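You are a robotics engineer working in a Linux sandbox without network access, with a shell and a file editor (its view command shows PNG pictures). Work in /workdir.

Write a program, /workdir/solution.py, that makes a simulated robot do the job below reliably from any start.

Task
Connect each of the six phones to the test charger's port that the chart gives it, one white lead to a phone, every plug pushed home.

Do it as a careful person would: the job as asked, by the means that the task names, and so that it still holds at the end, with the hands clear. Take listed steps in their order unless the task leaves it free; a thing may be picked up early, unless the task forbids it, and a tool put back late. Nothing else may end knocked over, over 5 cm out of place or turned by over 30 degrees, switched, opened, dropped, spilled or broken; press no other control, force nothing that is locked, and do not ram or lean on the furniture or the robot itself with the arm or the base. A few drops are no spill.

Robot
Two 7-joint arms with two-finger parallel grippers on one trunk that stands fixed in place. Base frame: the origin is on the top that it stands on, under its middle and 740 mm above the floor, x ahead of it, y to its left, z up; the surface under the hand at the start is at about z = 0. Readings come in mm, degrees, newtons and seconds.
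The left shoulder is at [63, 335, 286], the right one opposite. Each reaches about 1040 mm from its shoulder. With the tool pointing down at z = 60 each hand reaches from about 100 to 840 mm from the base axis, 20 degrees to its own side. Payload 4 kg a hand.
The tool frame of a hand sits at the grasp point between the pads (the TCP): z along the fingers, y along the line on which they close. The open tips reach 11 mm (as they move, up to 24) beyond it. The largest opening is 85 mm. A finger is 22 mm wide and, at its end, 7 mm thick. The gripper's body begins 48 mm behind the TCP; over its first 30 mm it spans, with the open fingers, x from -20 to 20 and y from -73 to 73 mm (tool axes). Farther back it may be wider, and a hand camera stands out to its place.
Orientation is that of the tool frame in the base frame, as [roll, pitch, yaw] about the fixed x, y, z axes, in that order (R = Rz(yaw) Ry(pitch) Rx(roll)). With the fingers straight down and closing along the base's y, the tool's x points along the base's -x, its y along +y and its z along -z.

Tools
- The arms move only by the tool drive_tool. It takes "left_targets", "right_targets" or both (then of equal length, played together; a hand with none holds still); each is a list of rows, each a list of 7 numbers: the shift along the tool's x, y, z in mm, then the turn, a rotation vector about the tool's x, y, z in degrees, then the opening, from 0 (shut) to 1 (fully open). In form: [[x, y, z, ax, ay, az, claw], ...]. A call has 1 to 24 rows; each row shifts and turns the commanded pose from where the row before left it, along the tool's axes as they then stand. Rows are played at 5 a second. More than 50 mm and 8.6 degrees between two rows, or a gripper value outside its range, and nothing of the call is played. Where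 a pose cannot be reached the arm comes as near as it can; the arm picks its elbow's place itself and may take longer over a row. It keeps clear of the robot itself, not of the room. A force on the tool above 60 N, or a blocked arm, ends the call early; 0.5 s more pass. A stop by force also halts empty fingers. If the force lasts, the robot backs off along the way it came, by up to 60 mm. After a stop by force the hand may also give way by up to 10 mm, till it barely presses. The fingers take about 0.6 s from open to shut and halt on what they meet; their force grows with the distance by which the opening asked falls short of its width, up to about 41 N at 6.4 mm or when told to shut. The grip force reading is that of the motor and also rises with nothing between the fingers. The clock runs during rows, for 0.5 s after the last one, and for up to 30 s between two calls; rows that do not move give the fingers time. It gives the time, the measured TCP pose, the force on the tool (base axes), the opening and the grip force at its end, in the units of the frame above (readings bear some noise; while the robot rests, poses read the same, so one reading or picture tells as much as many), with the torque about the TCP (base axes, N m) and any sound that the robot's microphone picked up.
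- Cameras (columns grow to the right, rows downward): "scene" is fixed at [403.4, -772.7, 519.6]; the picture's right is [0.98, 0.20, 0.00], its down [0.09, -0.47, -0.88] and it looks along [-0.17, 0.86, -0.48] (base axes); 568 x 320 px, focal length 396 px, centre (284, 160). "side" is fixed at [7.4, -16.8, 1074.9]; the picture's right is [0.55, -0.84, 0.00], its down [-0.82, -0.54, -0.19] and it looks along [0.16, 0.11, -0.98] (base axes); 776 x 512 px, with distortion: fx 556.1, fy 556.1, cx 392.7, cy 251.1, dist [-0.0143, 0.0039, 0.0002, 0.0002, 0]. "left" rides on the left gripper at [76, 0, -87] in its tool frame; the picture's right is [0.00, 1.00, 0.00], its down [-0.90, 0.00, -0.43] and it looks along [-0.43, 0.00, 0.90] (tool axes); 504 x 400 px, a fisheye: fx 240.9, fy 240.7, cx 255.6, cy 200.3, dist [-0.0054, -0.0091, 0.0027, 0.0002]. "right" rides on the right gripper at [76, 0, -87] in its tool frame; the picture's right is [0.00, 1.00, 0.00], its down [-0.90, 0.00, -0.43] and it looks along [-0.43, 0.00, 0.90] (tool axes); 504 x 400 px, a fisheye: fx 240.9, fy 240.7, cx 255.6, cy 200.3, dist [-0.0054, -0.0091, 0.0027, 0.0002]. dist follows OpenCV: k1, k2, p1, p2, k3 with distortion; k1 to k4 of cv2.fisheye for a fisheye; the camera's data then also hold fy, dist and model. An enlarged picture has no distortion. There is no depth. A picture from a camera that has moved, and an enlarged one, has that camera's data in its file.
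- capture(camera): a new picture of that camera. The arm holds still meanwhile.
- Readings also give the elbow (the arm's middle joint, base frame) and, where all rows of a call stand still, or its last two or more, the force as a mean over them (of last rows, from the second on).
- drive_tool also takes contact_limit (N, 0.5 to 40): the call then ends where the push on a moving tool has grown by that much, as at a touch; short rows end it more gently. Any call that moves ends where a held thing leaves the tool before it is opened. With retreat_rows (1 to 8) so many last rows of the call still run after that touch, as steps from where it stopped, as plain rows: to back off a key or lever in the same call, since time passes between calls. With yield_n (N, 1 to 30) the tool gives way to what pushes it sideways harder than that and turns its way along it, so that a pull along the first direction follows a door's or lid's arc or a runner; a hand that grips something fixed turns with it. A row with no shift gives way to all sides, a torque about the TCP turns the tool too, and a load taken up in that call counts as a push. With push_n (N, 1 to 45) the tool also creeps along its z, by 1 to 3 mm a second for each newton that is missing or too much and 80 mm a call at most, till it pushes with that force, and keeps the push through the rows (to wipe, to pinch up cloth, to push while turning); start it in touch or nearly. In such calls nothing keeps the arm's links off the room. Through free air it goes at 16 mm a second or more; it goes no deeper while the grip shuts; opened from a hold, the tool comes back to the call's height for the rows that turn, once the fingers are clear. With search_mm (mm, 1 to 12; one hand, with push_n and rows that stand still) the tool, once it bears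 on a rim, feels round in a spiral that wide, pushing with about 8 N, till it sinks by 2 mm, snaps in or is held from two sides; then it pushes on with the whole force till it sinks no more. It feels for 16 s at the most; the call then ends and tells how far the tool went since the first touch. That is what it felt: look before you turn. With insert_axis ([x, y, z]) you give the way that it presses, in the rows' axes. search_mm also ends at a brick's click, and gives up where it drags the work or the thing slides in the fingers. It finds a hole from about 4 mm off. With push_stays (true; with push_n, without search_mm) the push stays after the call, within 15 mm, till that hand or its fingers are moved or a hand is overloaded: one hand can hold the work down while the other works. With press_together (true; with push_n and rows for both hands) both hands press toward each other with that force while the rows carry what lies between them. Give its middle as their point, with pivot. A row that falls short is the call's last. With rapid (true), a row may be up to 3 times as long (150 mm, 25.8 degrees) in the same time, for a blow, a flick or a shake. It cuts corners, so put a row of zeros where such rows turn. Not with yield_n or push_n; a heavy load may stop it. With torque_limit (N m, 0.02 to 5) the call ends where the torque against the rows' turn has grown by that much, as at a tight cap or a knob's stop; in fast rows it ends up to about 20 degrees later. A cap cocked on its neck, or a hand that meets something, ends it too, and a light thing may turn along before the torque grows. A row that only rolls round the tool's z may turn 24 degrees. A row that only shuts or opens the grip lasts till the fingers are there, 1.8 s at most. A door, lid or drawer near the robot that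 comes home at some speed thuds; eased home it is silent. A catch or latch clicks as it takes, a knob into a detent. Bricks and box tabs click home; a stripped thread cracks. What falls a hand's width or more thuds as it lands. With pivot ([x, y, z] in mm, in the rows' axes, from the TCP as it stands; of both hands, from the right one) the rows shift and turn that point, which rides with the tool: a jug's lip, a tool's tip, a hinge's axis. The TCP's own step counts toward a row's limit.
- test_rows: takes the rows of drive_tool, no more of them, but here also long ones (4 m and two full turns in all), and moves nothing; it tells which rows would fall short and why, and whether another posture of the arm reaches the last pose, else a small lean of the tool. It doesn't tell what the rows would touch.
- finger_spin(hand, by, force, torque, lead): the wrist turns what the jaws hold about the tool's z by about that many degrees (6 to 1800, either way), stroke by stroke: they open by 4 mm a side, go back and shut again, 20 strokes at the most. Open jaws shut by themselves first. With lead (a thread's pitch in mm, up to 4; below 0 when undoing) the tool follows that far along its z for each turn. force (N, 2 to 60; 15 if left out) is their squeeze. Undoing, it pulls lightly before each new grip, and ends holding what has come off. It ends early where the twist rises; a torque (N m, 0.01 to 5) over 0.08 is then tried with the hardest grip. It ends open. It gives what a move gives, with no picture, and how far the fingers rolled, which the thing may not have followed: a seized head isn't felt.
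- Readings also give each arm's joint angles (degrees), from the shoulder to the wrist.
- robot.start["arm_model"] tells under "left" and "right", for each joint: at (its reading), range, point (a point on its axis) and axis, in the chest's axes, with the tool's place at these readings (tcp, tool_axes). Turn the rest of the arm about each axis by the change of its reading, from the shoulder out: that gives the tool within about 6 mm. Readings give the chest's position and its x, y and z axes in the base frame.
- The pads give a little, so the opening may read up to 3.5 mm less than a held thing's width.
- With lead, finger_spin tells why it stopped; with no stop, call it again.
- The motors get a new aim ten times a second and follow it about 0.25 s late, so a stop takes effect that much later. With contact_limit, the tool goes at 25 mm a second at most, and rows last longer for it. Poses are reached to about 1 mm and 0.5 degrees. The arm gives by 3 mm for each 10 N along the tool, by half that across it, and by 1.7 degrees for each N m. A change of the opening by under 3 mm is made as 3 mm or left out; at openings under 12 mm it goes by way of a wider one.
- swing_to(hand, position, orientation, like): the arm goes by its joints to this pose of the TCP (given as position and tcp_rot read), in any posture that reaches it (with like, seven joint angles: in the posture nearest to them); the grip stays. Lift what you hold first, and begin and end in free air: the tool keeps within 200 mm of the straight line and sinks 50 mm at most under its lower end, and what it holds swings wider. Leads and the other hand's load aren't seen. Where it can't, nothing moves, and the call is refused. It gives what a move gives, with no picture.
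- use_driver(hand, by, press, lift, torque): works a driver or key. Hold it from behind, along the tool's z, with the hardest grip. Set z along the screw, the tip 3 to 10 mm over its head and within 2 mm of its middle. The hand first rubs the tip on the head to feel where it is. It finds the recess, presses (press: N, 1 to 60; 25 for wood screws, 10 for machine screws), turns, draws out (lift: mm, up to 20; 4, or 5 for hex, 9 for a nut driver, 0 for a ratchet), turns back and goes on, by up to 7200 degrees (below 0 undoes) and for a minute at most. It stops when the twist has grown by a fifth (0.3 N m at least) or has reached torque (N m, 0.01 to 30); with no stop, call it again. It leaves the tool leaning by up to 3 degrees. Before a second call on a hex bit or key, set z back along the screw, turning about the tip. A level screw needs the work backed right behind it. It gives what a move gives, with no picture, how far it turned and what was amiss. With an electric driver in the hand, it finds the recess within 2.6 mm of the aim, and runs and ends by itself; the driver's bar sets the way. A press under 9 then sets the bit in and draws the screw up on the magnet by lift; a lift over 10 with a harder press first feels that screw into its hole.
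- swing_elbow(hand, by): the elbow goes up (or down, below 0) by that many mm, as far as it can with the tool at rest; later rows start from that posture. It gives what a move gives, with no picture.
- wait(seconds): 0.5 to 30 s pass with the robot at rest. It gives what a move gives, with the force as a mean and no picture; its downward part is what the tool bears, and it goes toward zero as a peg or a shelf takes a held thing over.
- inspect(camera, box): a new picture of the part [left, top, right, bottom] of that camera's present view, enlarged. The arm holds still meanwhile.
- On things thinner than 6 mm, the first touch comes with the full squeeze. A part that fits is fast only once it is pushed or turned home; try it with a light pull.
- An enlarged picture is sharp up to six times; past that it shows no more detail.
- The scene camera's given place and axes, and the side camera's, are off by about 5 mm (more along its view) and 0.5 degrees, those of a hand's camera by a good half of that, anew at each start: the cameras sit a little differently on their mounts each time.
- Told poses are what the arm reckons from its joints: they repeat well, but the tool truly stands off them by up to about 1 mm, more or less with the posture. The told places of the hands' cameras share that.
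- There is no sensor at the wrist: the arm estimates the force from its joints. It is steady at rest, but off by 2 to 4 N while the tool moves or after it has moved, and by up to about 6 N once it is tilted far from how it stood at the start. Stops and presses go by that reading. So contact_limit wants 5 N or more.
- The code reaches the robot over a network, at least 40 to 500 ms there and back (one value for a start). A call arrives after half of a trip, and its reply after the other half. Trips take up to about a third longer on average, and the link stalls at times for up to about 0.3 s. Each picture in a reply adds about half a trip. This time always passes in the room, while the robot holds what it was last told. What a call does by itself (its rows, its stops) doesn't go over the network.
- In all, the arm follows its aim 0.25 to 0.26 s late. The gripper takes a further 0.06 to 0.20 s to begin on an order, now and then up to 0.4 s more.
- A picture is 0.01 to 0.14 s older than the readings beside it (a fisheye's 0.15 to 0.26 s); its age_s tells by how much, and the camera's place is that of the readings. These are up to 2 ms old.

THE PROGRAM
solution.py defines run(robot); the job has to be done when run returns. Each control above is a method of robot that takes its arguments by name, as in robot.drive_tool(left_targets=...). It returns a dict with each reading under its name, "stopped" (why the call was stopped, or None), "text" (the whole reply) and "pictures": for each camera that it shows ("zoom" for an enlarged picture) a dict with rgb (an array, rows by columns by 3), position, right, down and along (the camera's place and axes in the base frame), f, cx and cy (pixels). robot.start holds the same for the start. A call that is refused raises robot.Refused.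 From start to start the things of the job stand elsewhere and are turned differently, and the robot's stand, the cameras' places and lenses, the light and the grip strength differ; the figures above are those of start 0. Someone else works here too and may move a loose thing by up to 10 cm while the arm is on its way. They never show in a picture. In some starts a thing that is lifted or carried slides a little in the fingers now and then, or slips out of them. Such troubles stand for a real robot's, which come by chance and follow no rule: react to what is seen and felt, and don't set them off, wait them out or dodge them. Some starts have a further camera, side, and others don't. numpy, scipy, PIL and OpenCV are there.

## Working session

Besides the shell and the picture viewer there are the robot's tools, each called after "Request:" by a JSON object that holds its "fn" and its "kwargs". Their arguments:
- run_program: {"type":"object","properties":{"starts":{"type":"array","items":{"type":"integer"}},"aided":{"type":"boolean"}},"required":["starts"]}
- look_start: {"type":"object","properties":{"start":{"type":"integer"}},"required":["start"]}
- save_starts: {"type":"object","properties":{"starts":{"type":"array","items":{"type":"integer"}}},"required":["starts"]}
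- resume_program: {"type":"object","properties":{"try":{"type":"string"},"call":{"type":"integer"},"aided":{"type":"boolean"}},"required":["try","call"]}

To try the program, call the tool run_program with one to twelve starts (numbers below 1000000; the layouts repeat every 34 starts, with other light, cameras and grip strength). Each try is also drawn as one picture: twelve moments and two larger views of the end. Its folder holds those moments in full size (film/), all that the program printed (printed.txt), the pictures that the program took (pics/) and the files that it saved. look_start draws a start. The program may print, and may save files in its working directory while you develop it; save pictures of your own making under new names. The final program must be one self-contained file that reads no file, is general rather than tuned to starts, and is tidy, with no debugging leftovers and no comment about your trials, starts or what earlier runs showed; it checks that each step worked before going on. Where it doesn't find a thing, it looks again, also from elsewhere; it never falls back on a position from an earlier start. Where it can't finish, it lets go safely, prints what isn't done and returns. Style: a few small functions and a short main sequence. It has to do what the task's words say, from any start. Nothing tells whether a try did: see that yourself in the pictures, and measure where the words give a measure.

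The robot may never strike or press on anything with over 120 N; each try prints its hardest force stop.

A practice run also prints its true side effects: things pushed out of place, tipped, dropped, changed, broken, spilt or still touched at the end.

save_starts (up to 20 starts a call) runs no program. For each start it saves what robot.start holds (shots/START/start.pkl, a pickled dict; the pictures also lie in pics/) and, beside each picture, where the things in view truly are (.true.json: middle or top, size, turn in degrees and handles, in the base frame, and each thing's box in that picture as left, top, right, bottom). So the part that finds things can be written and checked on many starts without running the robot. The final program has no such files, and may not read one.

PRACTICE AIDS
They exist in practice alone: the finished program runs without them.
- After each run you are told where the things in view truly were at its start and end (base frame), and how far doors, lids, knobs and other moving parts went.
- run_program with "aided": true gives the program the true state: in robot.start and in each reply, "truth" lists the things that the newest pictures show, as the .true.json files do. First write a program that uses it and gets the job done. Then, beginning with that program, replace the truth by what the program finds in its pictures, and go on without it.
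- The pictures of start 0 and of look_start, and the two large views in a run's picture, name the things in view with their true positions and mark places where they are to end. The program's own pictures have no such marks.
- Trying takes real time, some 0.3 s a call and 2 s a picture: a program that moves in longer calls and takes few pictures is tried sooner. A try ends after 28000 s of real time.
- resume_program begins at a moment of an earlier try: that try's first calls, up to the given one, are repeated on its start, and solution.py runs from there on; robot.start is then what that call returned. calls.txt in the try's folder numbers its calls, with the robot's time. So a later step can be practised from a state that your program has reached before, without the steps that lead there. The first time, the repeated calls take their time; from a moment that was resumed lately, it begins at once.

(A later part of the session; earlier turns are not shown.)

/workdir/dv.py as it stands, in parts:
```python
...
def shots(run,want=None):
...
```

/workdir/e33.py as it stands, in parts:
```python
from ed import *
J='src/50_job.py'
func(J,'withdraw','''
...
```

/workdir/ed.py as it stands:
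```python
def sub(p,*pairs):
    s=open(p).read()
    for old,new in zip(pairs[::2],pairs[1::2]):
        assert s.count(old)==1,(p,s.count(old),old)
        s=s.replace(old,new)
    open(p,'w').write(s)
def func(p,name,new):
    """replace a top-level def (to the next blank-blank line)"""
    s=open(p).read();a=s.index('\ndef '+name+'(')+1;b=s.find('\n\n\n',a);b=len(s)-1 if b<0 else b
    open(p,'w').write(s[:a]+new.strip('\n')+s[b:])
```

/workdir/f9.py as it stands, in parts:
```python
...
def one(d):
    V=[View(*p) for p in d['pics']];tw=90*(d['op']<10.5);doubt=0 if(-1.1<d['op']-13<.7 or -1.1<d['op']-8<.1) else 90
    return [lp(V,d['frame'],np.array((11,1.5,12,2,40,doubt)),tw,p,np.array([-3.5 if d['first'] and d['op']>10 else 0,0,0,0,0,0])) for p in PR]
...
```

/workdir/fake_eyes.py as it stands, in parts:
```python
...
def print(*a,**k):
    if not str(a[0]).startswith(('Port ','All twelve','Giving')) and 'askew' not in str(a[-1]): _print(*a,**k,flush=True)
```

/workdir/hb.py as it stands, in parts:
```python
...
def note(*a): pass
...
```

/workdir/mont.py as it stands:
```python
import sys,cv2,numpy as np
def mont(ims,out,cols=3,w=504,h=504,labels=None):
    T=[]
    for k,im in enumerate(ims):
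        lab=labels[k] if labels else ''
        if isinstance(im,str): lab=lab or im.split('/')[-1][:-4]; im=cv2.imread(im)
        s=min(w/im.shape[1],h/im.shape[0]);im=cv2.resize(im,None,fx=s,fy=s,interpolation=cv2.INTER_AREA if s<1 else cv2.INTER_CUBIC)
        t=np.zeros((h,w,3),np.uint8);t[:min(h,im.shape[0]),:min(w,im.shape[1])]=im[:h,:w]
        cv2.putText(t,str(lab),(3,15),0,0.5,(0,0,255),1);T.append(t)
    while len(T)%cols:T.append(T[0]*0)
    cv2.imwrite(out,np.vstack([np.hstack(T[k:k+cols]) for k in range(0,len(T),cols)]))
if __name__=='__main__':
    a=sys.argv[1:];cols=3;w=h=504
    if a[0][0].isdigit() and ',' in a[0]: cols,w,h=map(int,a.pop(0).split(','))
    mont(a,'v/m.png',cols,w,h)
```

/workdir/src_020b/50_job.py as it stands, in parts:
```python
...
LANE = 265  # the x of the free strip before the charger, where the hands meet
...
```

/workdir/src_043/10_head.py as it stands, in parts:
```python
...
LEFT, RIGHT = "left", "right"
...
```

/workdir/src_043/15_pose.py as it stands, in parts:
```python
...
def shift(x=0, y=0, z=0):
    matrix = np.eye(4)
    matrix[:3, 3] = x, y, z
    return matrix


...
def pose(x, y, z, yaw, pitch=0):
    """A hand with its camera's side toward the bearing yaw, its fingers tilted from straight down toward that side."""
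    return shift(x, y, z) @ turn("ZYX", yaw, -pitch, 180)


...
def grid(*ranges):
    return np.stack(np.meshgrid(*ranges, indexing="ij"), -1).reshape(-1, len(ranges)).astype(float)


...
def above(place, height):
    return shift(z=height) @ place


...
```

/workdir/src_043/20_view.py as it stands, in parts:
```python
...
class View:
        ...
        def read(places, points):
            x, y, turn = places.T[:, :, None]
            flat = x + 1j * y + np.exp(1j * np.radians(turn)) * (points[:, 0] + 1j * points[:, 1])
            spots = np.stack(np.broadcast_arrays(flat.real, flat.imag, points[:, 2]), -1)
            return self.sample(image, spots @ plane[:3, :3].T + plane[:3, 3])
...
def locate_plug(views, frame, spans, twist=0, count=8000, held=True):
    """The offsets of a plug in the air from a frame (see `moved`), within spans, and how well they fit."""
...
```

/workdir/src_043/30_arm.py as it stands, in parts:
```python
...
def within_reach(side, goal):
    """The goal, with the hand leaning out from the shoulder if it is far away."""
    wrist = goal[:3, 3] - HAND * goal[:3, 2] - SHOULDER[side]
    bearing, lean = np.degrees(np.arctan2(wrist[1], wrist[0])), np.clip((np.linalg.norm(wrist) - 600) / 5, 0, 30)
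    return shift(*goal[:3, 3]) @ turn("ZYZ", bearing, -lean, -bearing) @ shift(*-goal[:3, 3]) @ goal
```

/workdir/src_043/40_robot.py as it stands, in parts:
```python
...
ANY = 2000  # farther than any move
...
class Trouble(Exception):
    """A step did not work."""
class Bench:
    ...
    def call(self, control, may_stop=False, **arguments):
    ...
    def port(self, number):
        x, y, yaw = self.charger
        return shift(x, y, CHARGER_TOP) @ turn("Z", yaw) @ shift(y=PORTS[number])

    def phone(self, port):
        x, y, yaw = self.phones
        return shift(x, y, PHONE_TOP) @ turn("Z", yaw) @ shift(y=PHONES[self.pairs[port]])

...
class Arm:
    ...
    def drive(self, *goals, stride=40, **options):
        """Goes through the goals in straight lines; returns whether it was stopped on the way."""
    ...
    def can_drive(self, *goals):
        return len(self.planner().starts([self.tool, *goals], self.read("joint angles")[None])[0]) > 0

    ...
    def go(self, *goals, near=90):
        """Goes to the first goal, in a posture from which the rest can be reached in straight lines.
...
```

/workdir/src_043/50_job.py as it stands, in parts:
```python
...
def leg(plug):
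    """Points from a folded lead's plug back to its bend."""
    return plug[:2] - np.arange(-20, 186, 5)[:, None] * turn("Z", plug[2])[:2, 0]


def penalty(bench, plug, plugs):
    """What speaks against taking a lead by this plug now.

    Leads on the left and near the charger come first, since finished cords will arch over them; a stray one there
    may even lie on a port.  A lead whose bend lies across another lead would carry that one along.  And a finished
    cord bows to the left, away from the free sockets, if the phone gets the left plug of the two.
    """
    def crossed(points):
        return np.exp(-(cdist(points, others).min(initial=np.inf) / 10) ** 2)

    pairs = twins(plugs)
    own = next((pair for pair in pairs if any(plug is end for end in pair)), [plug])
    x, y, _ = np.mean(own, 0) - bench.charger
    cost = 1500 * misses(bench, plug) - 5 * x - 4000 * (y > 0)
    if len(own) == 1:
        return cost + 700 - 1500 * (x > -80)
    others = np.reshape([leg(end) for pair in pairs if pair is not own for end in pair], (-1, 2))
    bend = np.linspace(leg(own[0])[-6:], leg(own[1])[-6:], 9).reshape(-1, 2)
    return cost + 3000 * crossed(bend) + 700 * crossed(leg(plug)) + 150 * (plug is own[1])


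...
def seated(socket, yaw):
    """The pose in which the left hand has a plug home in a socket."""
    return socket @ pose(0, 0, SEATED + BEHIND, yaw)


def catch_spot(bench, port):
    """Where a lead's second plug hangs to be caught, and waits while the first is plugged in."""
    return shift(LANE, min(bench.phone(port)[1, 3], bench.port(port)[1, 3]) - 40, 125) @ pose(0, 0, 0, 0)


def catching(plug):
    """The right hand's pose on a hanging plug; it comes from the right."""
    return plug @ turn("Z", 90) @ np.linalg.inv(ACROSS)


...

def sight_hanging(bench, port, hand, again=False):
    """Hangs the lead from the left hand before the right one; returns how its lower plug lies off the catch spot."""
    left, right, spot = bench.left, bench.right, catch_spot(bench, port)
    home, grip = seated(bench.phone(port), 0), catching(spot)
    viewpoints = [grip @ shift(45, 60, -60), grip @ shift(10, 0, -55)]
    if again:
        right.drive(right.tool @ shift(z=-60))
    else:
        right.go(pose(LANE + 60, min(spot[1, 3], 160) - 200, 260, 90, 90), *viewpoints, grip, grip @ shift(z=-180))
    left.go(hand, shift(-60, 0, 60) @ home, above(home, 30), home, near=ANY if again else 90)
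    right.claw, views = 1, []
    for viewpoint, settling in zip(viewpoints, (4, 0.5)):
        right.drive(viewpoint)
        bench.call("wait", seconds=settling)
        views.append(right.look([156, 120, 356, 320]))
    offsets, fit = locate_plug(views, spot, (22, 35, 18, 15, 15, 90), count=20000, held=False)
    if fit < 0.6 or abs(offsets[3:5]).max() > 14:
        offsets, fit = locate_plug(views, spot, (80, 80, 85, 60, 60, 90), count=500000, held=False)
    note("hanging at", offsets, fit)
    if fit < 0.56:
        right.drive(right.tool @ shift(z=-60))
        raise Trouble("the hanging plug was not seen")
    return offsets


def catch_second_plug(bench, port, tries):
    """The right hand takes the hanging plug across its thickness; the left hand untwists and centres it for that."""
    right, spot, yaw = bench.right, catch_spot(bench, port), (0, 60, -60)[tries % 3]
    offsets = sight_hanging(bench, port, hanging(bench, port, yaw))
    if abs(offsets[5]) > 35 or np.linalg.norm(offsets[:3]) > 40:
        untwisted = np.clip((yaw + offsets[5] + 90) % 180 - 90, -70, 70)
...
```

View /workdir/v/m.png

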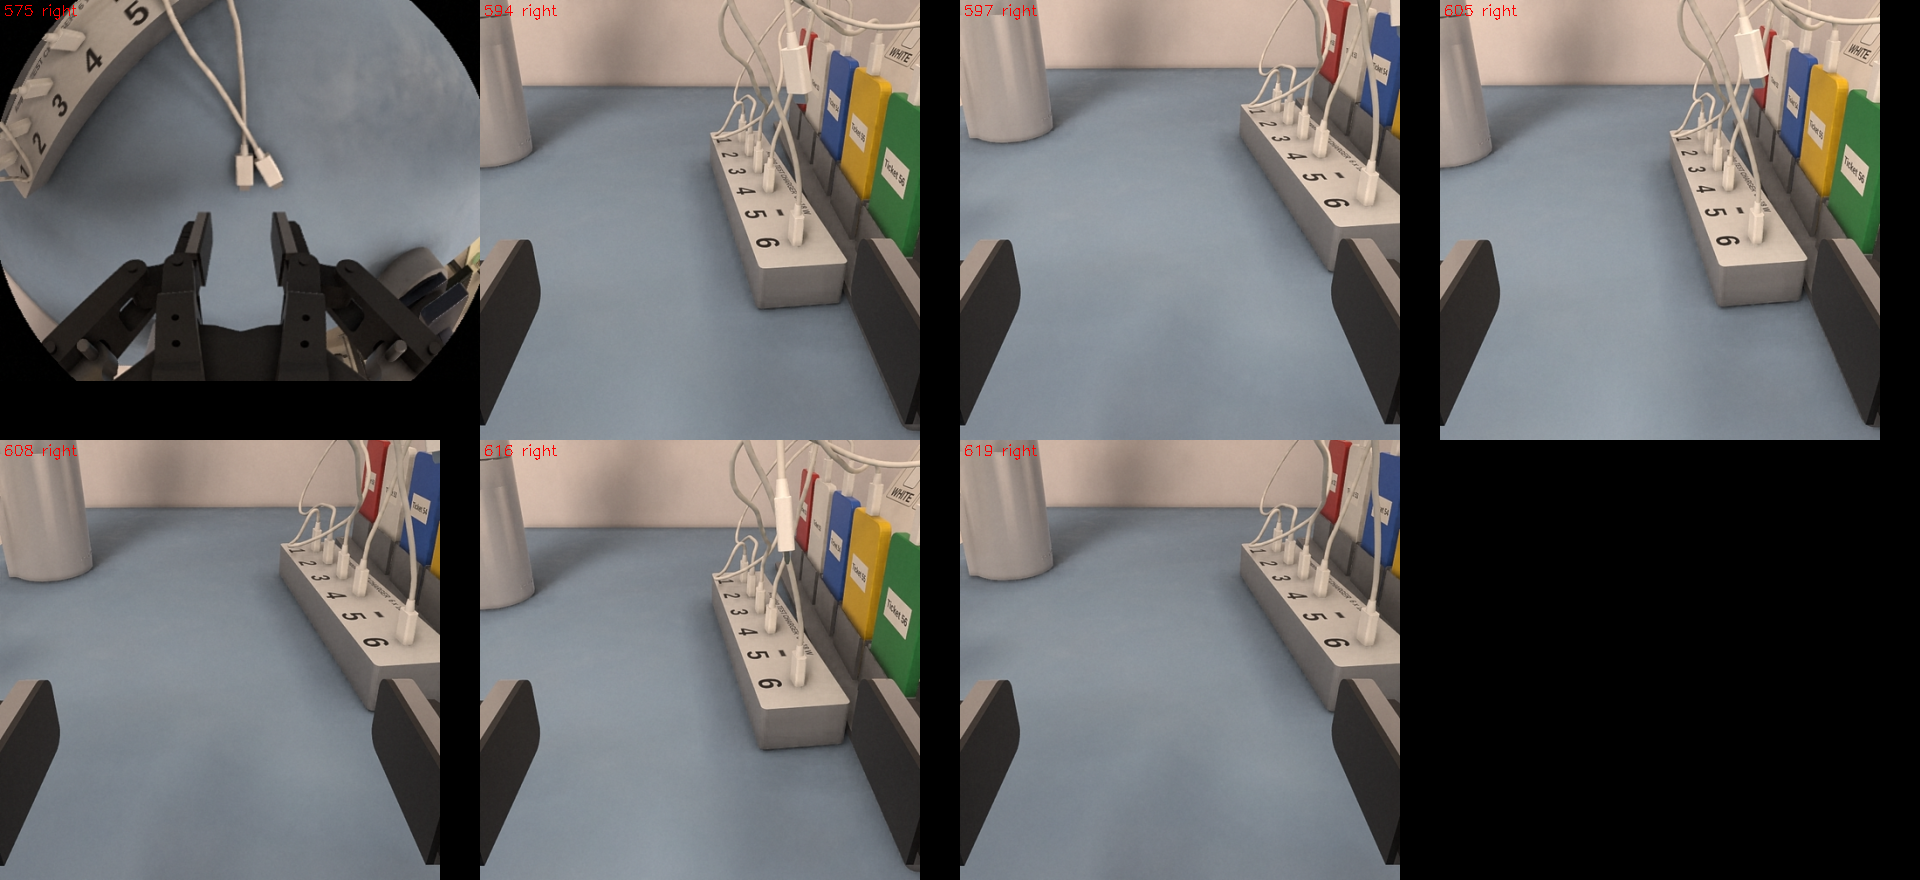

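```bash
cd /workdir && ls runs/043_start183/film; python3 - <<'E'
import sys,glob
exec(open('dv.py').read())
vs=[v for v in shots('043_start183',list(range(556,1240)))]
print([(v.r['n'],v.cam) for v in vs if v.r['n']>620 and v.r['n']<700 or v.r['n']>1210])
sel=[v for v in vs if v.r['n'] in (556,562,567,569,571,583,584,657,668,1003,1070,1220)]
mont([v.file for v in sel],'v/m.png',4,480,400,[f"{v.r['n']} {v.cam}" for v in sel])
E
```

```text
00_0s.png
01_81s.png
02_192s.png
03_308s.png
04_501s.png
05_775s.png
06_1193s.png
07_1472s.png
08_1829s.png
09_2279s.png
10_3149s.png
11_3579s.png
[(628, 'left'), (629, 'right'), (637, 'left'), (638, 'right'), (649, 'right'), (657, 'right'), (660, 'right'), (668, 'right'), (671, 'right'), (683, 'left'), (688, 'right'), (690, 'right'), (694, 'right'), (1220, 'right'), (1223, 'right')]
```

View /workdir/v/m.png

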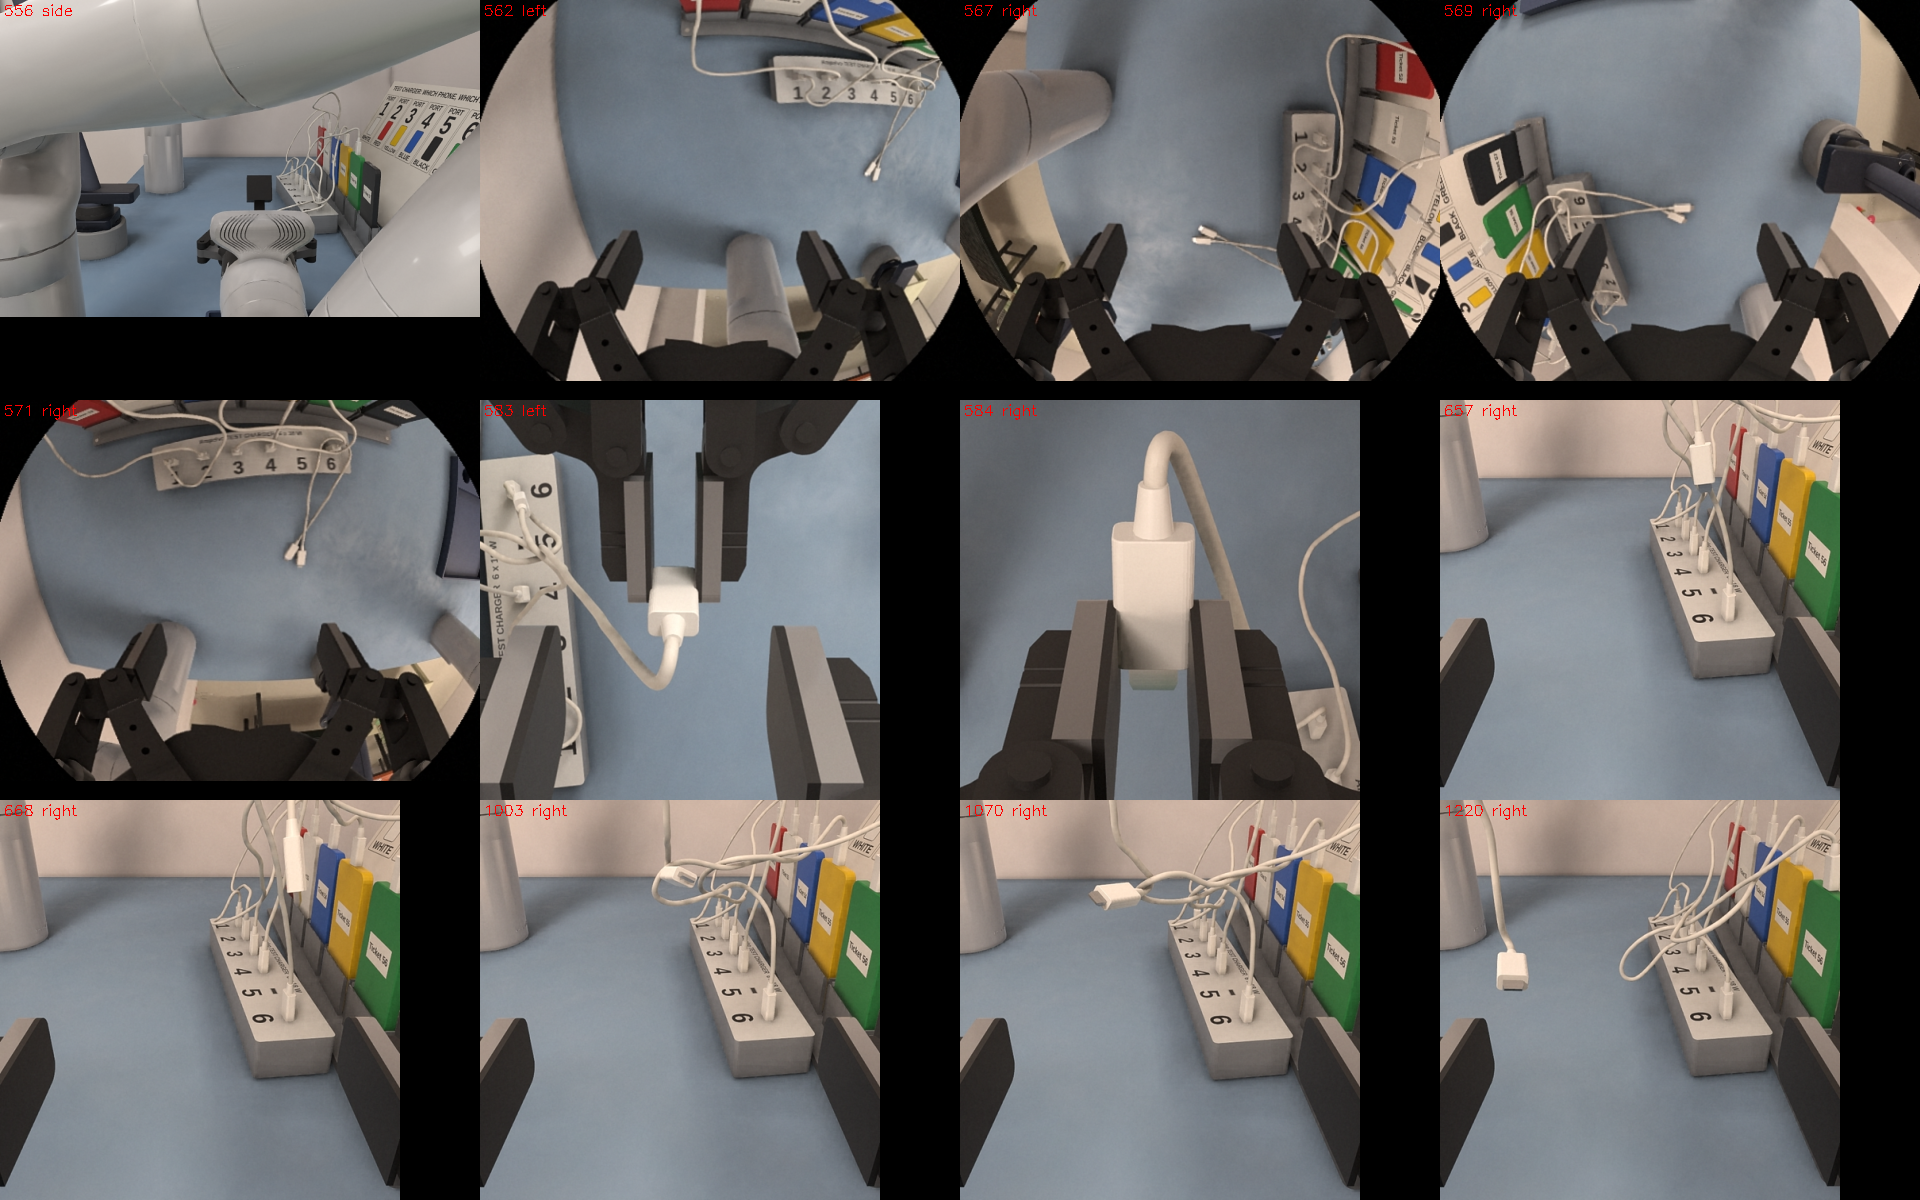

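```bash
cd /workdir && grep -E " plugs | pick |hanging" runs/043_start183/log.txt | awk '$1<580' | cut -c1-220 | tail -12; python3 - <<'E'
import sys,glob
exec(open('dv.py').read())
vs=[v for v in shots('043_start183',list(range(456,556)))]
print([(v.r['n'],v.cam) for v in vs])
sel=vs[:12]
mont([v.file for v in sel],'v/m.png',4,480,400,[f"{v.r['n']} {v.cam}" for v in sel])
E
```

```text
258   638 plugs 3 ([324.0 392.0 207.0] [290.0 427.0 215.0] [242.0 99.0 114.0] [204.0 82.0 114.0] [190.0 -24.0 54.0] [223.0 -49.0 54.0] [344.0 -5.0 81.0] [305.0 2.0 82.0])
263   670 pick [290.3 427.2 215.3] ([288.0 426.1 215.5]) 0.96 (250 left -12 180 0 0) [-0.00 -0.00 0.00]
297   750 hanging at [9.8 -22.4 -15.3 0.93 1.9 74.4] 0.75
305   764 hanging at [2.2 -2.8 1.8 2.0 1.09 -5.4] 0.85
374   910 plugs 3 ([242.0 99.0 114.0] [203.0 83.0 115.0] [223.0 -49.0 54.0] [190.0 -24.0 54.0] [343.0 -5.0 81.0] [304.0 1.00 82.0])
378   921 pick [343.4 -5.3 81.1] ([343.0 -5.4 81.9]) 0.96 (0 right 14 0 0 0) [0.00 0.00 0.00]
401   986 hanging at [2.1 -15.0 0.81 2.2 0.86 21.5] 0.82
473  1149 plugs 3 ([243.0 114.0 151.0] [230.0 100.0 174.0] [223.0 -49.0 54.0] [190.0 -24.0 54.0])
477  1176 pick [189.6 -23.7 54.0] ([187.9 -24.0 53.4]) 0.96 (0 right 14 0 0 0) [0.00 0.00 0.00]
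501  1240 hanging at [0.28 -1.47 2.4 0.57 1.03 -4.6] 0.84
571  1393 plugs 4 ([243.0 117.0 150.0])
575  1403 pick [242.9 117.1 150.0] ([242.6 115.2 150.0]) 0.78 (0 right 14 0 0 0) [-10.4 6.0 0.00]
[(460, 'side'), (466, 'left'), (471, 'right'), (473, 'right'), (477, 'right'), (485, 'left'), (486, 'right'), (498, 'right'), (501, 'right'), (507, 'left'), (513, 'left'), (526, 'left'), (527, 'right'), (534, 'left'), (536, 'left'), (542, 'left')]
```

View /workdir/v/m.png

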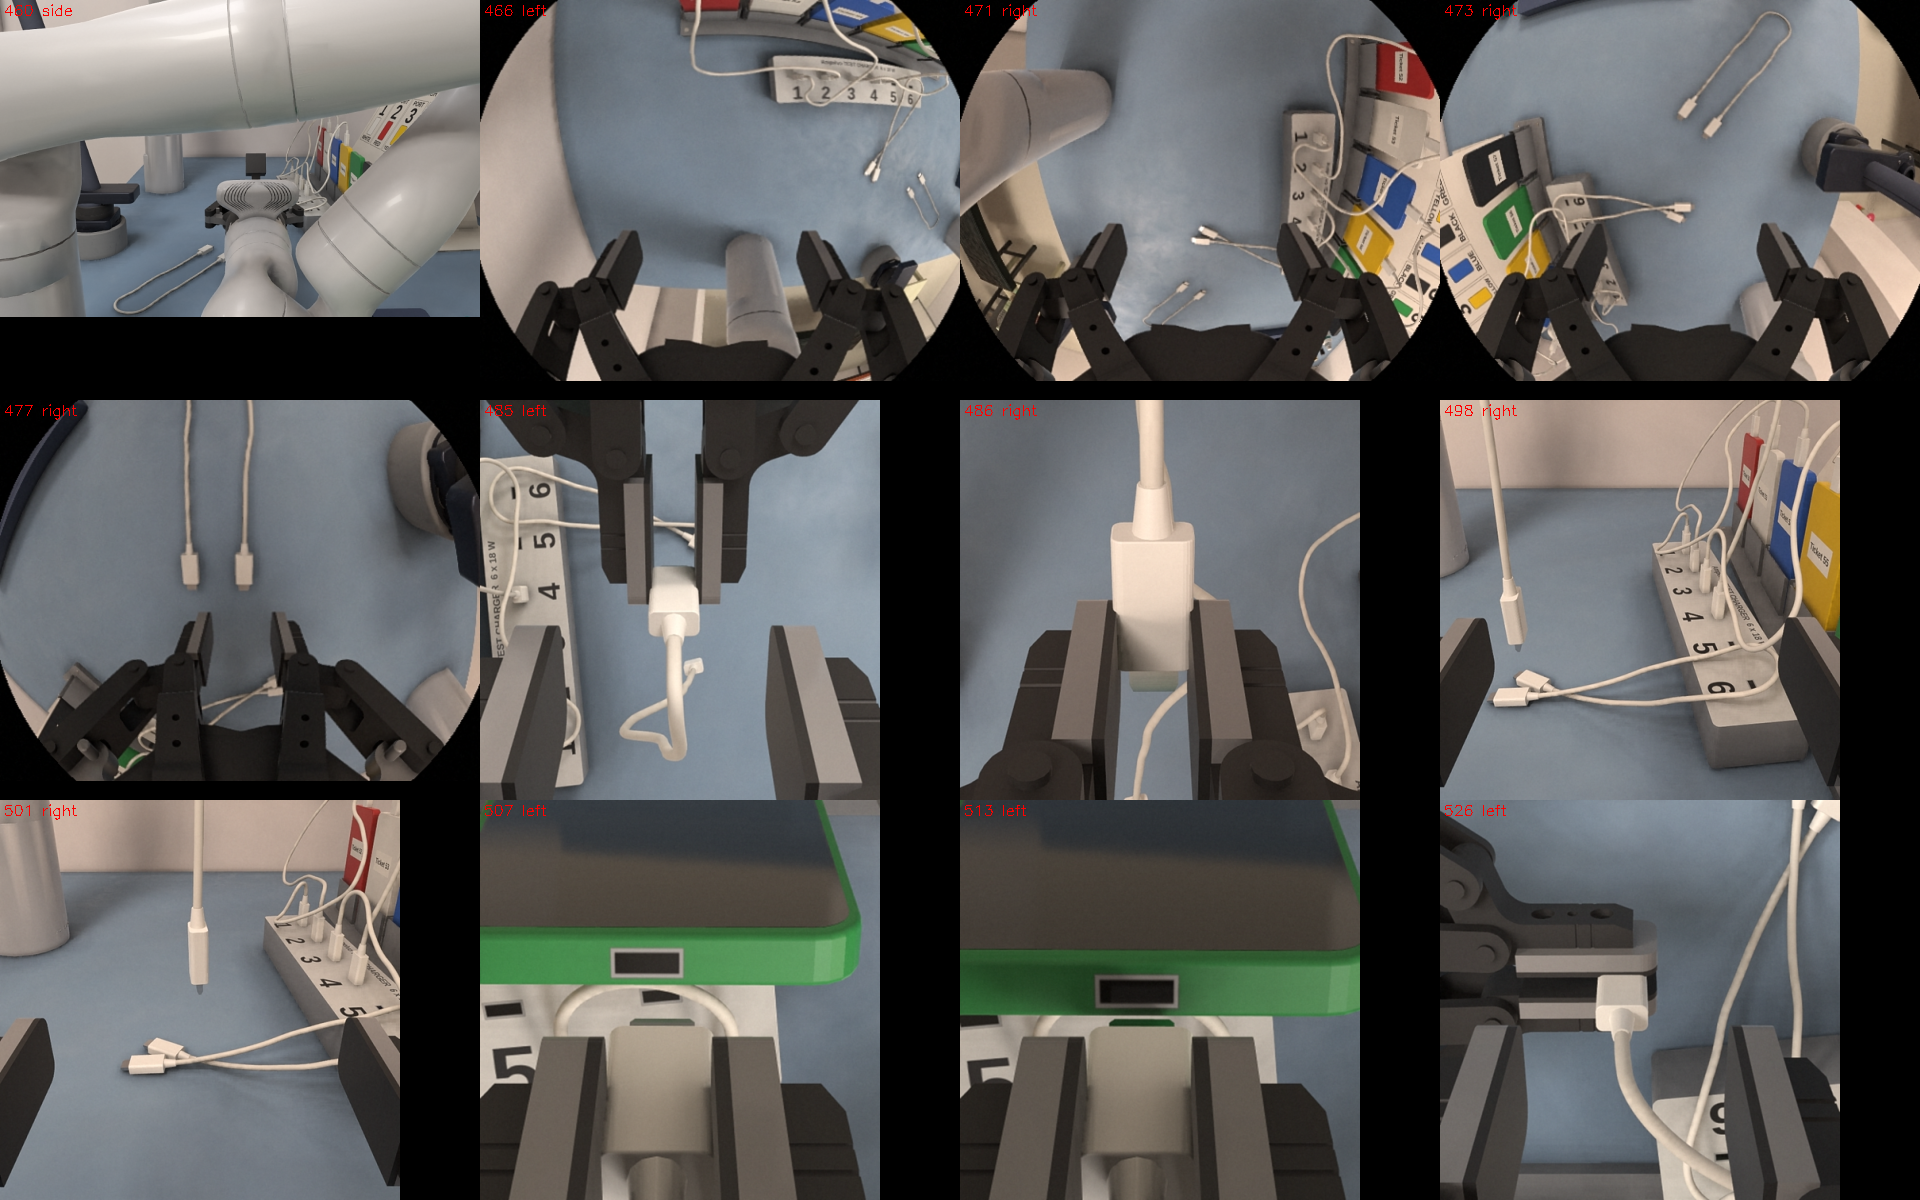

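```bash
cd /workdir && python3 - <<'E'
import glob,re
n=0
for f in sorted(glob.glob('runs/0[34]*_start*/log.txt')):
    if '043_start183' in f: continue
    for l in open(f):
        if 'hanging at' in l:
            n+=1
            v=[float(x) for x in re.findall(r'-?\d+\.?\d*',l.split('hanging at')[1])]
            if v[6]<0.68 or max(map(abs,v[:3]))>36 or max(map(abs,v[3:5]))>14: print(f[5:-8],l.strip()[:90])
print(n)
E
grep -n "def locate_plug" -A42 src/20_view.py
```

```text
030_start73 41   118 hanging at [0.69 -13.0 -8.4 2.6 0.53 8.8] 0.67
030_start75 218   576 hanging at [9.6 -25.3 -17.0 3.4 -32.6 -79.4] 0.74
030_start75 226   604 hanging at [-3.4 0.10 0.95 29.2 -16.0 -23.2] 0.72
030_start79 53   158 hanging at [9.4 -23.0 -13.3 2.0 0.57 50.3] 0.66
030_start84 41   133 hanging at [-1.17 -1.6 -10.4 16.3 -4.0 -15.3] 0.73
030_start90 431   973 hanging at [14.3 -0.47 -2.2 9.8 -24.8 -66.6] 0.81
030_start90 439  1000 hanging at [-2.5 0.09 -0.73 28.0 -3.8 -9.5] 0.78
031_start103 55   166 hanging at [11.4 -23.0 -11.0 2.6 0.73 57.1] 0.67
031_start109 221   590 hanging at [12.1 -22.9 6.1 -10.9 -14.4 83.3] 0.83
031_start109 229   618 hanging at [-0.61 0.36 -5.8 -19.3 2.1 12.0] 0.81
031_start111 298   800 hanging at [3.3 -20.1 -9.6 32.2 19.5 -90.0] 0.59
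031_start111 306   824 hanging at [0.34 1.17 0.26 -1.45 35.9 -34.5] 0.85
031_start112 336   893 hanging at [-1.21 -2.9 -1.01 15.0 -4.9 -27.3] 0.80
032_start132 144   382 hanging at [-1.9 -15.9 -8.5 -17.8 -15.2 78.4] 0.76
032_start132 152   413 hanging at [1.6 -1.15 -1.29 -21.0 3.1 -5.5] 0.83
032_start143 222   549 hanging at [8.9 -20.9 -16.5 0.14 -32.3 -87.7] 0.74
032_start143 230   578 hanging at [1.05 -0.47 0.03 28.2 -17.8 -29.1] 0.71
037_start145 437  1040 hanging at [72.8 -25.4 -38.2 -39.8 -7.8 2.1] 0.60
037_start145 445  1068 hanging at [71.9 -22.5 -39.4 -39.6 -7.7 2.3] 0.60
037_start145 458  1111 hanging at [72.4 -23.3 -38.7 -39.5 -7.5 1.46] 0.60
037_start145 466  1139 hanging at [73.5 -25.8 -43.0 -43.0 -11.2 -1.21] 0.62
037_start145 479  1186 hanging at [72.8 -25.1 -38.2 -37.1 -7.1 2.7] 0.60
037_start145 487  1214 hanging at [72.6 -22.1 -43.0 -28.6 -10.1 1.40] 0.59
037_start145 521  1302 hanging at [72.4 -24.0 -40.3 -42.5 -8.2 1.8] 0.60
037_start145 529  1329 hanging at [72.7 -23.8 -37.4 -23.4 -6.2 4.6] 0.60
037_start145 542  1369 hanging at [72.4 -23.7 -38.9 -37.2 -7.4 2.6] 0.60
037_start145 550  1396 hanging at [71.6 -21.6 -39.3 -36.3 -7.6 2.0] 0.58
037_start145 563  1440 hanging at [71.3 -22.0 -39.7 -29.7 -7.2 3.7] 0.58
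037_start145 571  1466 hanging at [73.7 -24.6 -43.9 -33.7 -11.9 0.45] 0.60
038_start158 482  1060 hanging at [11.7 2.3 -3.9 10.6 -25.8 -71.6] 0.78
038_start158 490  1093 hanging at [0.59 -0.47 1.49 27.5 -1.9 -5.6] 0.74
038_start162 55   162 hanging at [10.6 -23.9 -12.9 3.3 0.94 62.7] 0.66
038_start166 57   170 hanging at [2.8 -12.7 -10.5 2.8 -14.9 11.4] 0.73
038_start166 148   403 hanging at [-1.26 -16.7 -6.8 -5.0 -16.2 80.5] 0.78
038_start166 156   438 hanging at [1.38 -0.31 -1.16 -15.9 1.7 -2.6] 0.86
039_start171 55   155 hanging at [10.1 -22.7 -12.1 2.3 0.98 61.7] 0.63
039_start173 164   453 hanging at [2.0 -25.3 -8.4 0.25 0.35 48.6] 0.63
039_start177 226   575 hanging at [9.0 -22.7 -15.5 1.37 -32.6 -86.6] 0.76
039_start177 234   606 hanging at [-1.8 -5.9 3.9 37.7 -9.7 13.8] 0.59
039_start181 56   156 hanging at [11.2 -25.4 -10.6 2.5 0.81 57.9] 0.63
039_start189 229   566 hanging at [1.6 -12.3 -15.6 15.6 -14.1 -82.0] 0.70
039_start189 237   601 hanging at [2.0 -11.7 -15.8 15.5 -13.8 90.0] 0.66
039_start189 688  1875 hanging at [2.3 -17.6 -10.3 -6.7 -17.1 70.7] 0.83
039_start189 696  1905 hanging at [-2.3 -3.8 -6.6 -20.1 -1.27 4.0] 0.82
039_start189 787  2176 hanging at [1.04 -4.9 -20.3 40.7 37.9 -84.4] 0.73
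039_start189 795  2207 hanging at [14.4 7.2 13.6 -39.5 34.8 19.1] 0.85
043_start186 43   139 hanging at [-2.0 -6.5 -6.2 15.1 -3.2 -13.4] 0.76
678
218:def locate_plug(views, frame, spans, twist=0, count=8000, held=True):
219-    """The offsets of a plug in the air from a frame (see `moved`), within spans, and how well they fit."""
220-    def score(offsets):
221-        places = offsets[:, :3] @ frame[:3, :3].T + frame[:3, 3]
222-        axes = frame[:3, :3] @ Rotation.from_euler("XYZ", offsets[:, 3:], degrees=True).as_matrix()
223-        slip = abs(offsets) @ [0, 0, 0.02, 0, 0.004, 0]  # a held plug has most likely stayed as it was taken
224-        return np.mean([plug_fit(view, places, axes, step) for view in views], 0) - held * slip
225-
226-    random, middle = np.random.default_rng(0), np.array([0, 0, 0, 0, 0, twist])
227-    guesses = random.uniform(middle - spans, middle + spans, (count, 6))
228-    for step, kept in zip(np.geomspace(2.5, 0.35, 12), np.geomspace(200, 10, 12).astype(int)):
229-        fits = in_parts(score, guesses)
230-        best = np.argsort(-fits)[:kept]
231-        first, second, third = guesses[random.choice(best, (3, 1000))]
232-        stray = random.normal(size=(1000, 6)) * step * [0.4, 0.4, 0.4, 1.5, 1.5, 3]
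233-        stray += (second - third) * random.uniform(0, 0.7, (1000, 1)) ** 2
234-        guesses = np.vstack([guesses[best], np.clip(first + stray, middle - spans, middle + spans)])
235-    return guesses[0], fits.max()
236-
237-
238-def run_up(view, plug, ahead):
239-    """The way from a grip on a lying plug to where the table ahead of it is bare enough for the fingers to land."""
240-    runs, read = np.arange(0, 54 - ahead, 12), view.reader(view.white, shift(z=4))
241-    soles = [grid(np.arange(-12, 13, 2) + ahead + run, [-18, -15, -12, 12, 15, 18], [0]) for run in runs]
242-    seen = np.array([read(plug[None, :3], sole)[0] for sole in soles])
243-    clutter = np.percentile(abs(seen - np.median(seen)), 92, axis=1)
244-    return turn("Z", plug[2])[:3, 0] * runs[np.argmin(clutter + runs / 150)]
245-
246-
247-def find_held(view, tool, guess):
248-    """The pose in the tool of a plug that is held from behind, as deep as a guess; by the edges of its body and tip."""
249-    read, depth = view.reader(view.soft, tool @ turn("X", 90)), guess[2, 3]
250-
251-    def score(guesses):
252-        places = np.c_[guesses[:, 0], np.full(len(guesses), depth), guesses[:, 1]]
253-
254-        def edge(out, along, across):
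255-            inner, outer = (read(places, grid([out + side], [along], [-across, across])) for side in (-0.3, 0.3))
256-            return contrast(inner, outer, 0.3)
257-
258-        flaws = np.sort([edge(4, along, 3) for along in np.arange(-9, 10)], 0)[-2:].sum(0)
259-        tip = edge(1.2, 18.2, 3) - edge(1.2, 18.2, 5.2)
260-        body = edge(4, 11.7, 3) + edge(4, 11.3, 5.2) + 2 * edge(4, -11.7, 3)
```

```bash
cd /workdir && awk '$1>=395 && $1<=640' runs/037_start145/log.txt | grep -E -- "---| plugs | pick " | cut -c1-150 | head -30; python3 - <<'E'
import sys,glob
exec(open('dv.py').read())
vs=[v for v in shots('037_start145',list(range(395,620)))]
print([(v.r['n'],v.cam) for v in vs])
sel=vs[:9]+[v for v in vs if v.r['n'] in (455,518,560)]
mont([v.file for v in sel],'v/m.png',4,420,350,[f"{v.r['n']} {v.cam}" for v in sel])
E
```

```text
399   943 plugs 3 ([173.0 -75.0 67.0] [213.0 -89.0 72.0] [126.0 -128.0 -77.0] [413.0 36.0 -88.0] [82.0 -138.0 106.0] [126.0 -133.0 108.0])
404   968 pick [126.4 -128.0 -76.7] ([124.9 -130.1 -71.2]) 0.79 (250 left -12 180 0 0) [0.00 -0.00 -0.00]
408   977 --- 6 pass_back
418   998 --- 6 pass_first_plug
428  1020 --- 6 catch_second_plug
450  1094 --- 6 catch_second_plug
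471  1166 --- 6 catch_second_plug
492  1237 --- 6 pass_back
502  1264 --- 6 pass_first_plug
512  1282 --- 6 catch_second_plug
534  1353 --- 6 catch_second_plug
555  1420 --- 6 catch_second_plug
576  1491 --- 6 put_down
580  1505 --- 6 take_lead
592  1538 plugs 3 ([214.0 -70.0 114.0] [179.0 -73.0 106.0] [413.0 36.0 -88.0] [234.0 -284.0 225.0] [198.0 -150.0 154.0])
596  1553 pick [214.1 -70.5 113.6] ([212.0 -70.0 113.1]) 0.94 (0 right 14 0 0 0) [-0.00 0.00 0.00]
600  1561 --- 6 pass_first_plug
610  1587 --- 6 catch_second_plug
630  1630 --- 6 plug_phone
[(396, 'right'), (399, 'right'), (404, 'left'), (413, 'left'), (414, 'right'), (422, 'left'), (423, 'right'), (434, 'right'), (437, 'right'), (442, 'right'), (445, 'right'), (455, 'right'), (458, 'right'), (463, 'right'), (466, 'right'), (476, 'right'), (479, 'right'), (484, 'right'), (487, 'right'), (497, 'left'), (498, 'right'), (506, 'left'), (507, 'right'), (518, 'right'), (521, 'right'), (526, 'right'), (529, 'right'), (539, 'right'), (542, 'right'), (547, 'right'), (550, 'right'), (560, 'right'), (563, 'right'), (568, 'right'), (571, 'right'), (584, 'left'), (589, 'right'), (592, 'right'), (596, 'right'), (604, 'left'), (605, 'right'), (616, 'right'), (619, 'right')]
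```

View /workdir/v/m.png

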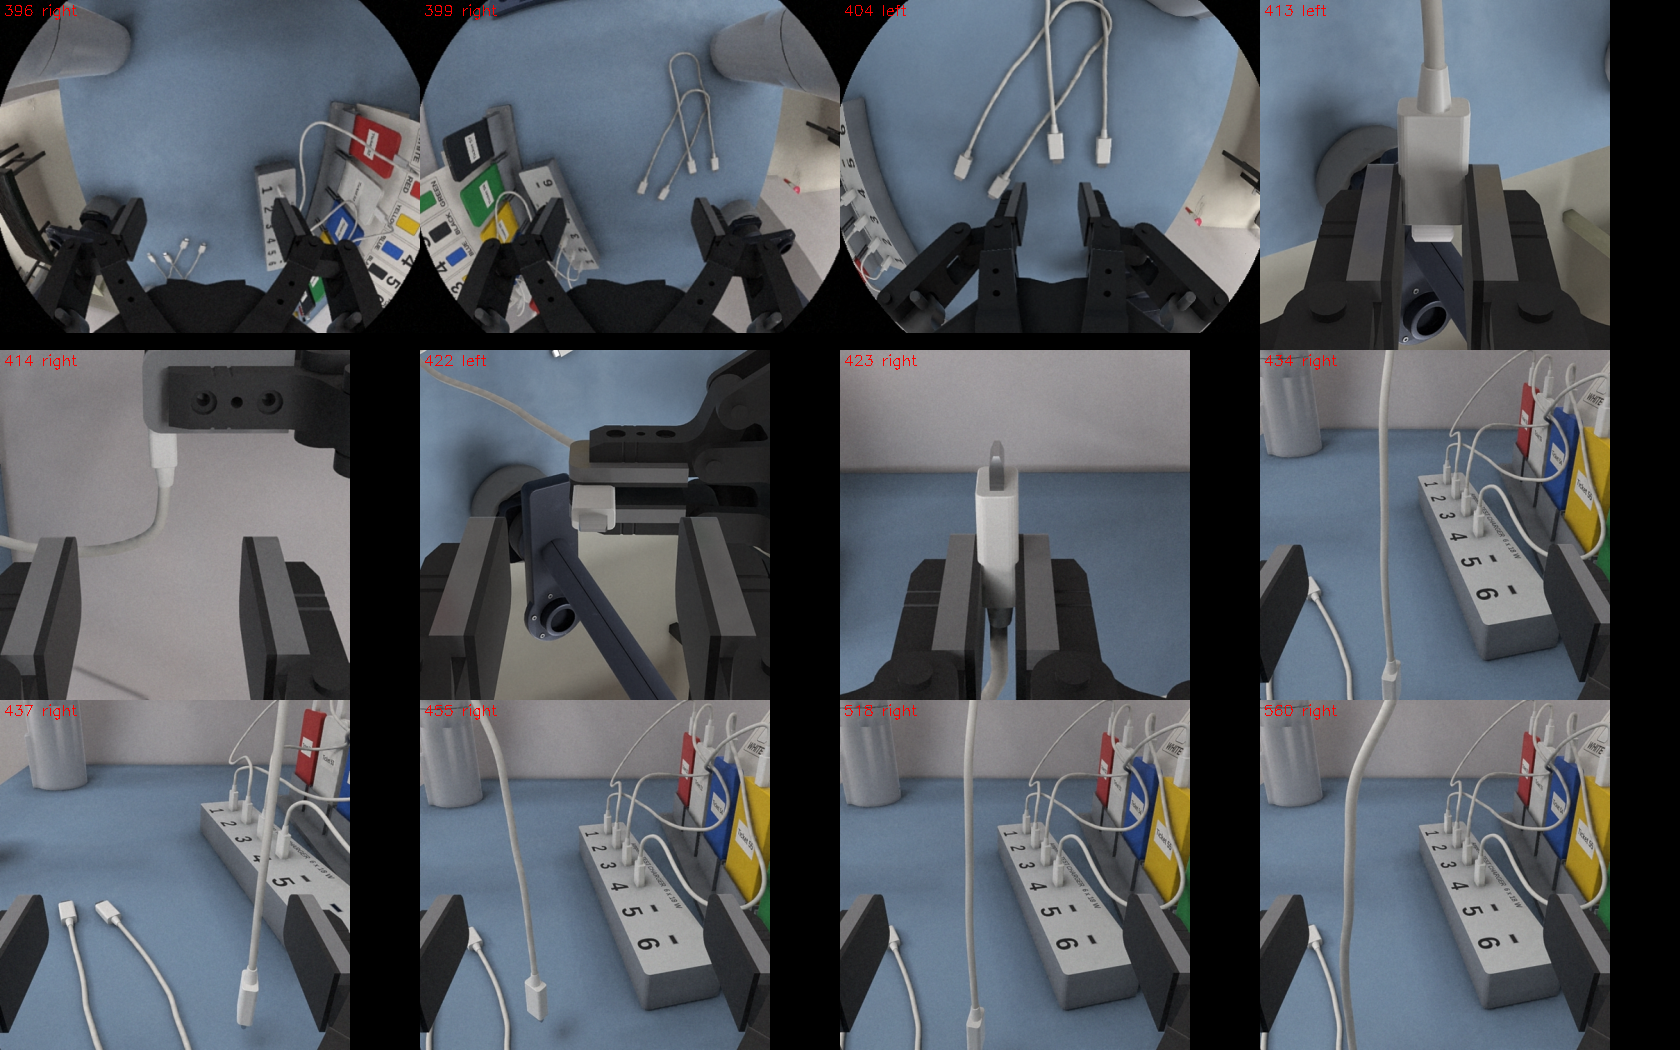

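```bash
cd /workdir && python3 - <<'E'
from ed import sub, func
p='src/50_job.py'
sub(p,'''        return cost + 700 - 1500 * (x > -80)''','''        return cost + 700 - 1500 * (leg(plug)[:, 0].max() > bench.charger[0] - 80)''')
sub(p,'''    Leads on the left and near the charger come first, since finished cords will arch over them; a stray one there
    may even lie on a port.  A lead whose bend lies across another lead would carry that one along.  And a finished
    cord bows to the left, away from the free sockets, if the phone gets the left plug of the two.''','''    Leads on the left and near the charger come first, since finished cords will arch over them; a stray one there
    may even lie on a port, or round one.  A lead whose bend lies across another lead would carry that one along.
    And a finished cord bows to the left, away from the free sockets, if the phone gets the left plug of the two.''')
func(p,'sight_hanging','''def sight_hanging(bench, port, hand, again=False):
    """Hangs the lead from the left hand before the right one; returns how its lower plug lies off the catch spot."""
    def look(margin):
        for viewpoint, settling in zip(viewpoints, (4, 0.5)):
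            right.drive(viewpoint)
            bench.call("wait", seconds=settling)
            yield right.look([256 - margin, 220 - margin, 256 + margin, 220 + margin])

    left, right, spot = bench.left, bench.right, catch_spot(bench, port)
    home, grip = seated(bench.phone(port), 0), catching(spot)
    viewpoints = [grip @ shift(45, 60, -60), grip @ shift(10, 0, -55)]
    if again:
        right.drive(right.tool @ shift(z=-60))
    else:
        right.go(pose(LANE + 60, min(spot[1, 3], 160) - 200, 260, 90, 90), *viewpoints, grip, grip @ shift(z=-180))
    left.go(hand, shift(-60, 0, 60) @ home, above(home, 30), home, near=ANY if again else 90)
    right.claw = 1
    views = list(look(100))
    offsets, fit = locate_plug(views, spot, (22, 35, 18, 15, 15, 90), count=20000, held=False)
    if fit < 0.6 or abs(offsets[3:5]).max() > 14:
        offsets, fit = locate_plug(views, spot, (30, 40, 30, 60, 60, 90), count=150000, held=False)
    if fit < 0.6 and not again:
        offsets, fit = locate_plug(list(look(170)), spot, (90, 80, 100, 50, 50, 90), count=500000, held=False)
    note("hanging at", offsets, fit)
    if fit < 0.56:
        right.drive(right.tool @ shift(z=-60))
        draw_clear(left)
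        raise Trouble("the hanging plug was not seen")
    return offsets
''')
sub(p,'''def sight_hanging(''','''def draw_clear(arm):
    """Lifts a hanging lead well up and away from the finished cords, in case that it is hooked on one."""
    ways = [within_reach(LEFT, shift(x, y, z) @ arm.tool) for z, x, y in grid([160, 110, 60], [-70, -30], [0, 100])]
    arm.drive(*next(([way] for way in ways if arm.can_drive(way)), []), stride=5, contact_limit=7, may_stop=True)


def sight_hanging(''')
E
cat hb.py | head -40; cat dv.py | head -40; grep -n "^def steps" -A14 src/15_pose.py
```

```text
exec(open('/workdir/d4.py').read().split("\nif __name__")[0])
def note(*a): pass
def benchat(run,n):
    R=rec(run);st=pickle.load(open(f'runs/{run}/state.pkl','rb'))
    last=[r for r in R if r['n']<=n and 'left_position' in r][-1]
    class Rb: start=dict(last,pictures=pickle.load(open('shots/0/start.pkl','rb'))['pictures'])
    b=Bench(Rb);b.phones,b.charger,b.pairs=st['phones'],st['charger'],st['pairs']
    for m,l in logn(run,'plug_charger'):
        if m<n and '--- ' in l: b.plugged[int(l.split()[3])-1]=2
    return b
def nums(s): return np.array(re.findall(r'-?\d+\.?\d*',s),float)
import glob,pickle,time,sys,json
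exec(''.join(open(f).read() for f in sorted(glob.glob('/workdir/src/*.py'))))
from lib0 import loadpic
np.set_printoptions(precision=2,suppress=True,linewidth=200)
def note(*a): print(*a)
def rec(run): return pickle.load(open(f'/workdir/runs/{run}/rec.pkl','rb'))
def toolof(r,h): return shift(*r[h+'_position'])@turn('xyz',*r[h+'_tcp_rot'])
def camof(p):
    c=np.eye(4);c[:3]=np.column_stack([p[k] for k in('right','down','along','position')]);return c
def told(run):
    s=int(run.split('start')[1]);out={}
    st=pickle.load(open(f'/workdir/shots/{s}/start.pkl','rb')) if s<34 else None
    for h in(LEFT,RIGHT):
        if st: out[h]=np.linalg.solve(toolof(st,h),camof(st['pictures'][h]))
    return out
def mounts(run):
    try: return dict(zip((LEFT,RIGHT),pickle.load(open(f'/workdir/runs/{run}/state.pkl','rb'))['mounts']))
    except Exception: return told(run)
def shots(run,want=None):
    files=sorted((f[:-4] for f in glob.glob(f'/workdir/runs/{run}/pics/*.png') if '/000_' not in f),key=lambda f:int(f.split('/')[-1].split('_')[0]));out=[];last=None;M=mounts(run);k=-1
    for r in rec(run):
        if 'left_position' in r: last=r
        if r['name'] in('capture','inspect') and k+1<len(files):
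            k+=1
            if last is None: continue
            h=r['args']['camera'];T={a:toolof(last,a) for a in(LEFT,RIGHT)}
            if want is not None and not(want(r) if callable(want) else r['n'] in want): continue
            p=loadpic(files[k]);v=View(p,T[h]@M[h] if h in T else camof(p));v.file=files[k]+'.png';v.cam=h;v.T=T;v.r=r;v.last=last;v.run=run;out.append(v)
    return out
def draw(v,pts,col=(0,255,255),im=None):
    im=v.picture['rgb'][...,::-1].copy() if im is None else im
    for q in v.pixel(np.array(pts,float)): cv2.circle(im,tuple(int(round(x)) for x in q),2,col,-1)
    return im
def boxpts(F,w=6.5,t=4): return (grid([-t,t],[-w,w],[-12,12])@F[:3,:3].T+F[:3,3])
from mont import mont
def logn(run,word):
    return [(int(l.split()[0]),l.strip()) for l in open(f'/workdir/runs/{run}/log.txt') if word in l and l.split()[0].isdigit()]
def at(R,n): return next(r for r in R if r['n']==n)
def tplugs(r): return [t for t in r.get('truth') or [] if 'plug' in t['name']]
def tleads(r): return [t for t in r.get('truth') or [] if 'plug' not in t['name']]
22:def steps(start, goals, stride=40):
23-    """Poses in straight lines from start through the goals, near enough together for one row each."""
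24-    path = []
25-    for goal in goals:
26-        way = goal[:3, 3] - start[:3, 3]
27-        twist = Rotation.from_matrix(start[:3, :3].T @ goal[:3, :3]).as_rotvec()
28-        count = int(np.ceil(max(np.linalg.norm(way) / stride, np.degrees(np.linalg.norm(twist)) / 7, 1e-3)))
29-        for part in np.arange(1, count + 1) / count:
30-            path.append(shift(*way * part) @ start)
31-            path[-1][:3, :3] = start[:3, :3] @ Rotation.from_rotvec(twist * part).as_matrix()
32-        start = goal
33-    return path
34-
35-
36-def grid(*ranges):
```

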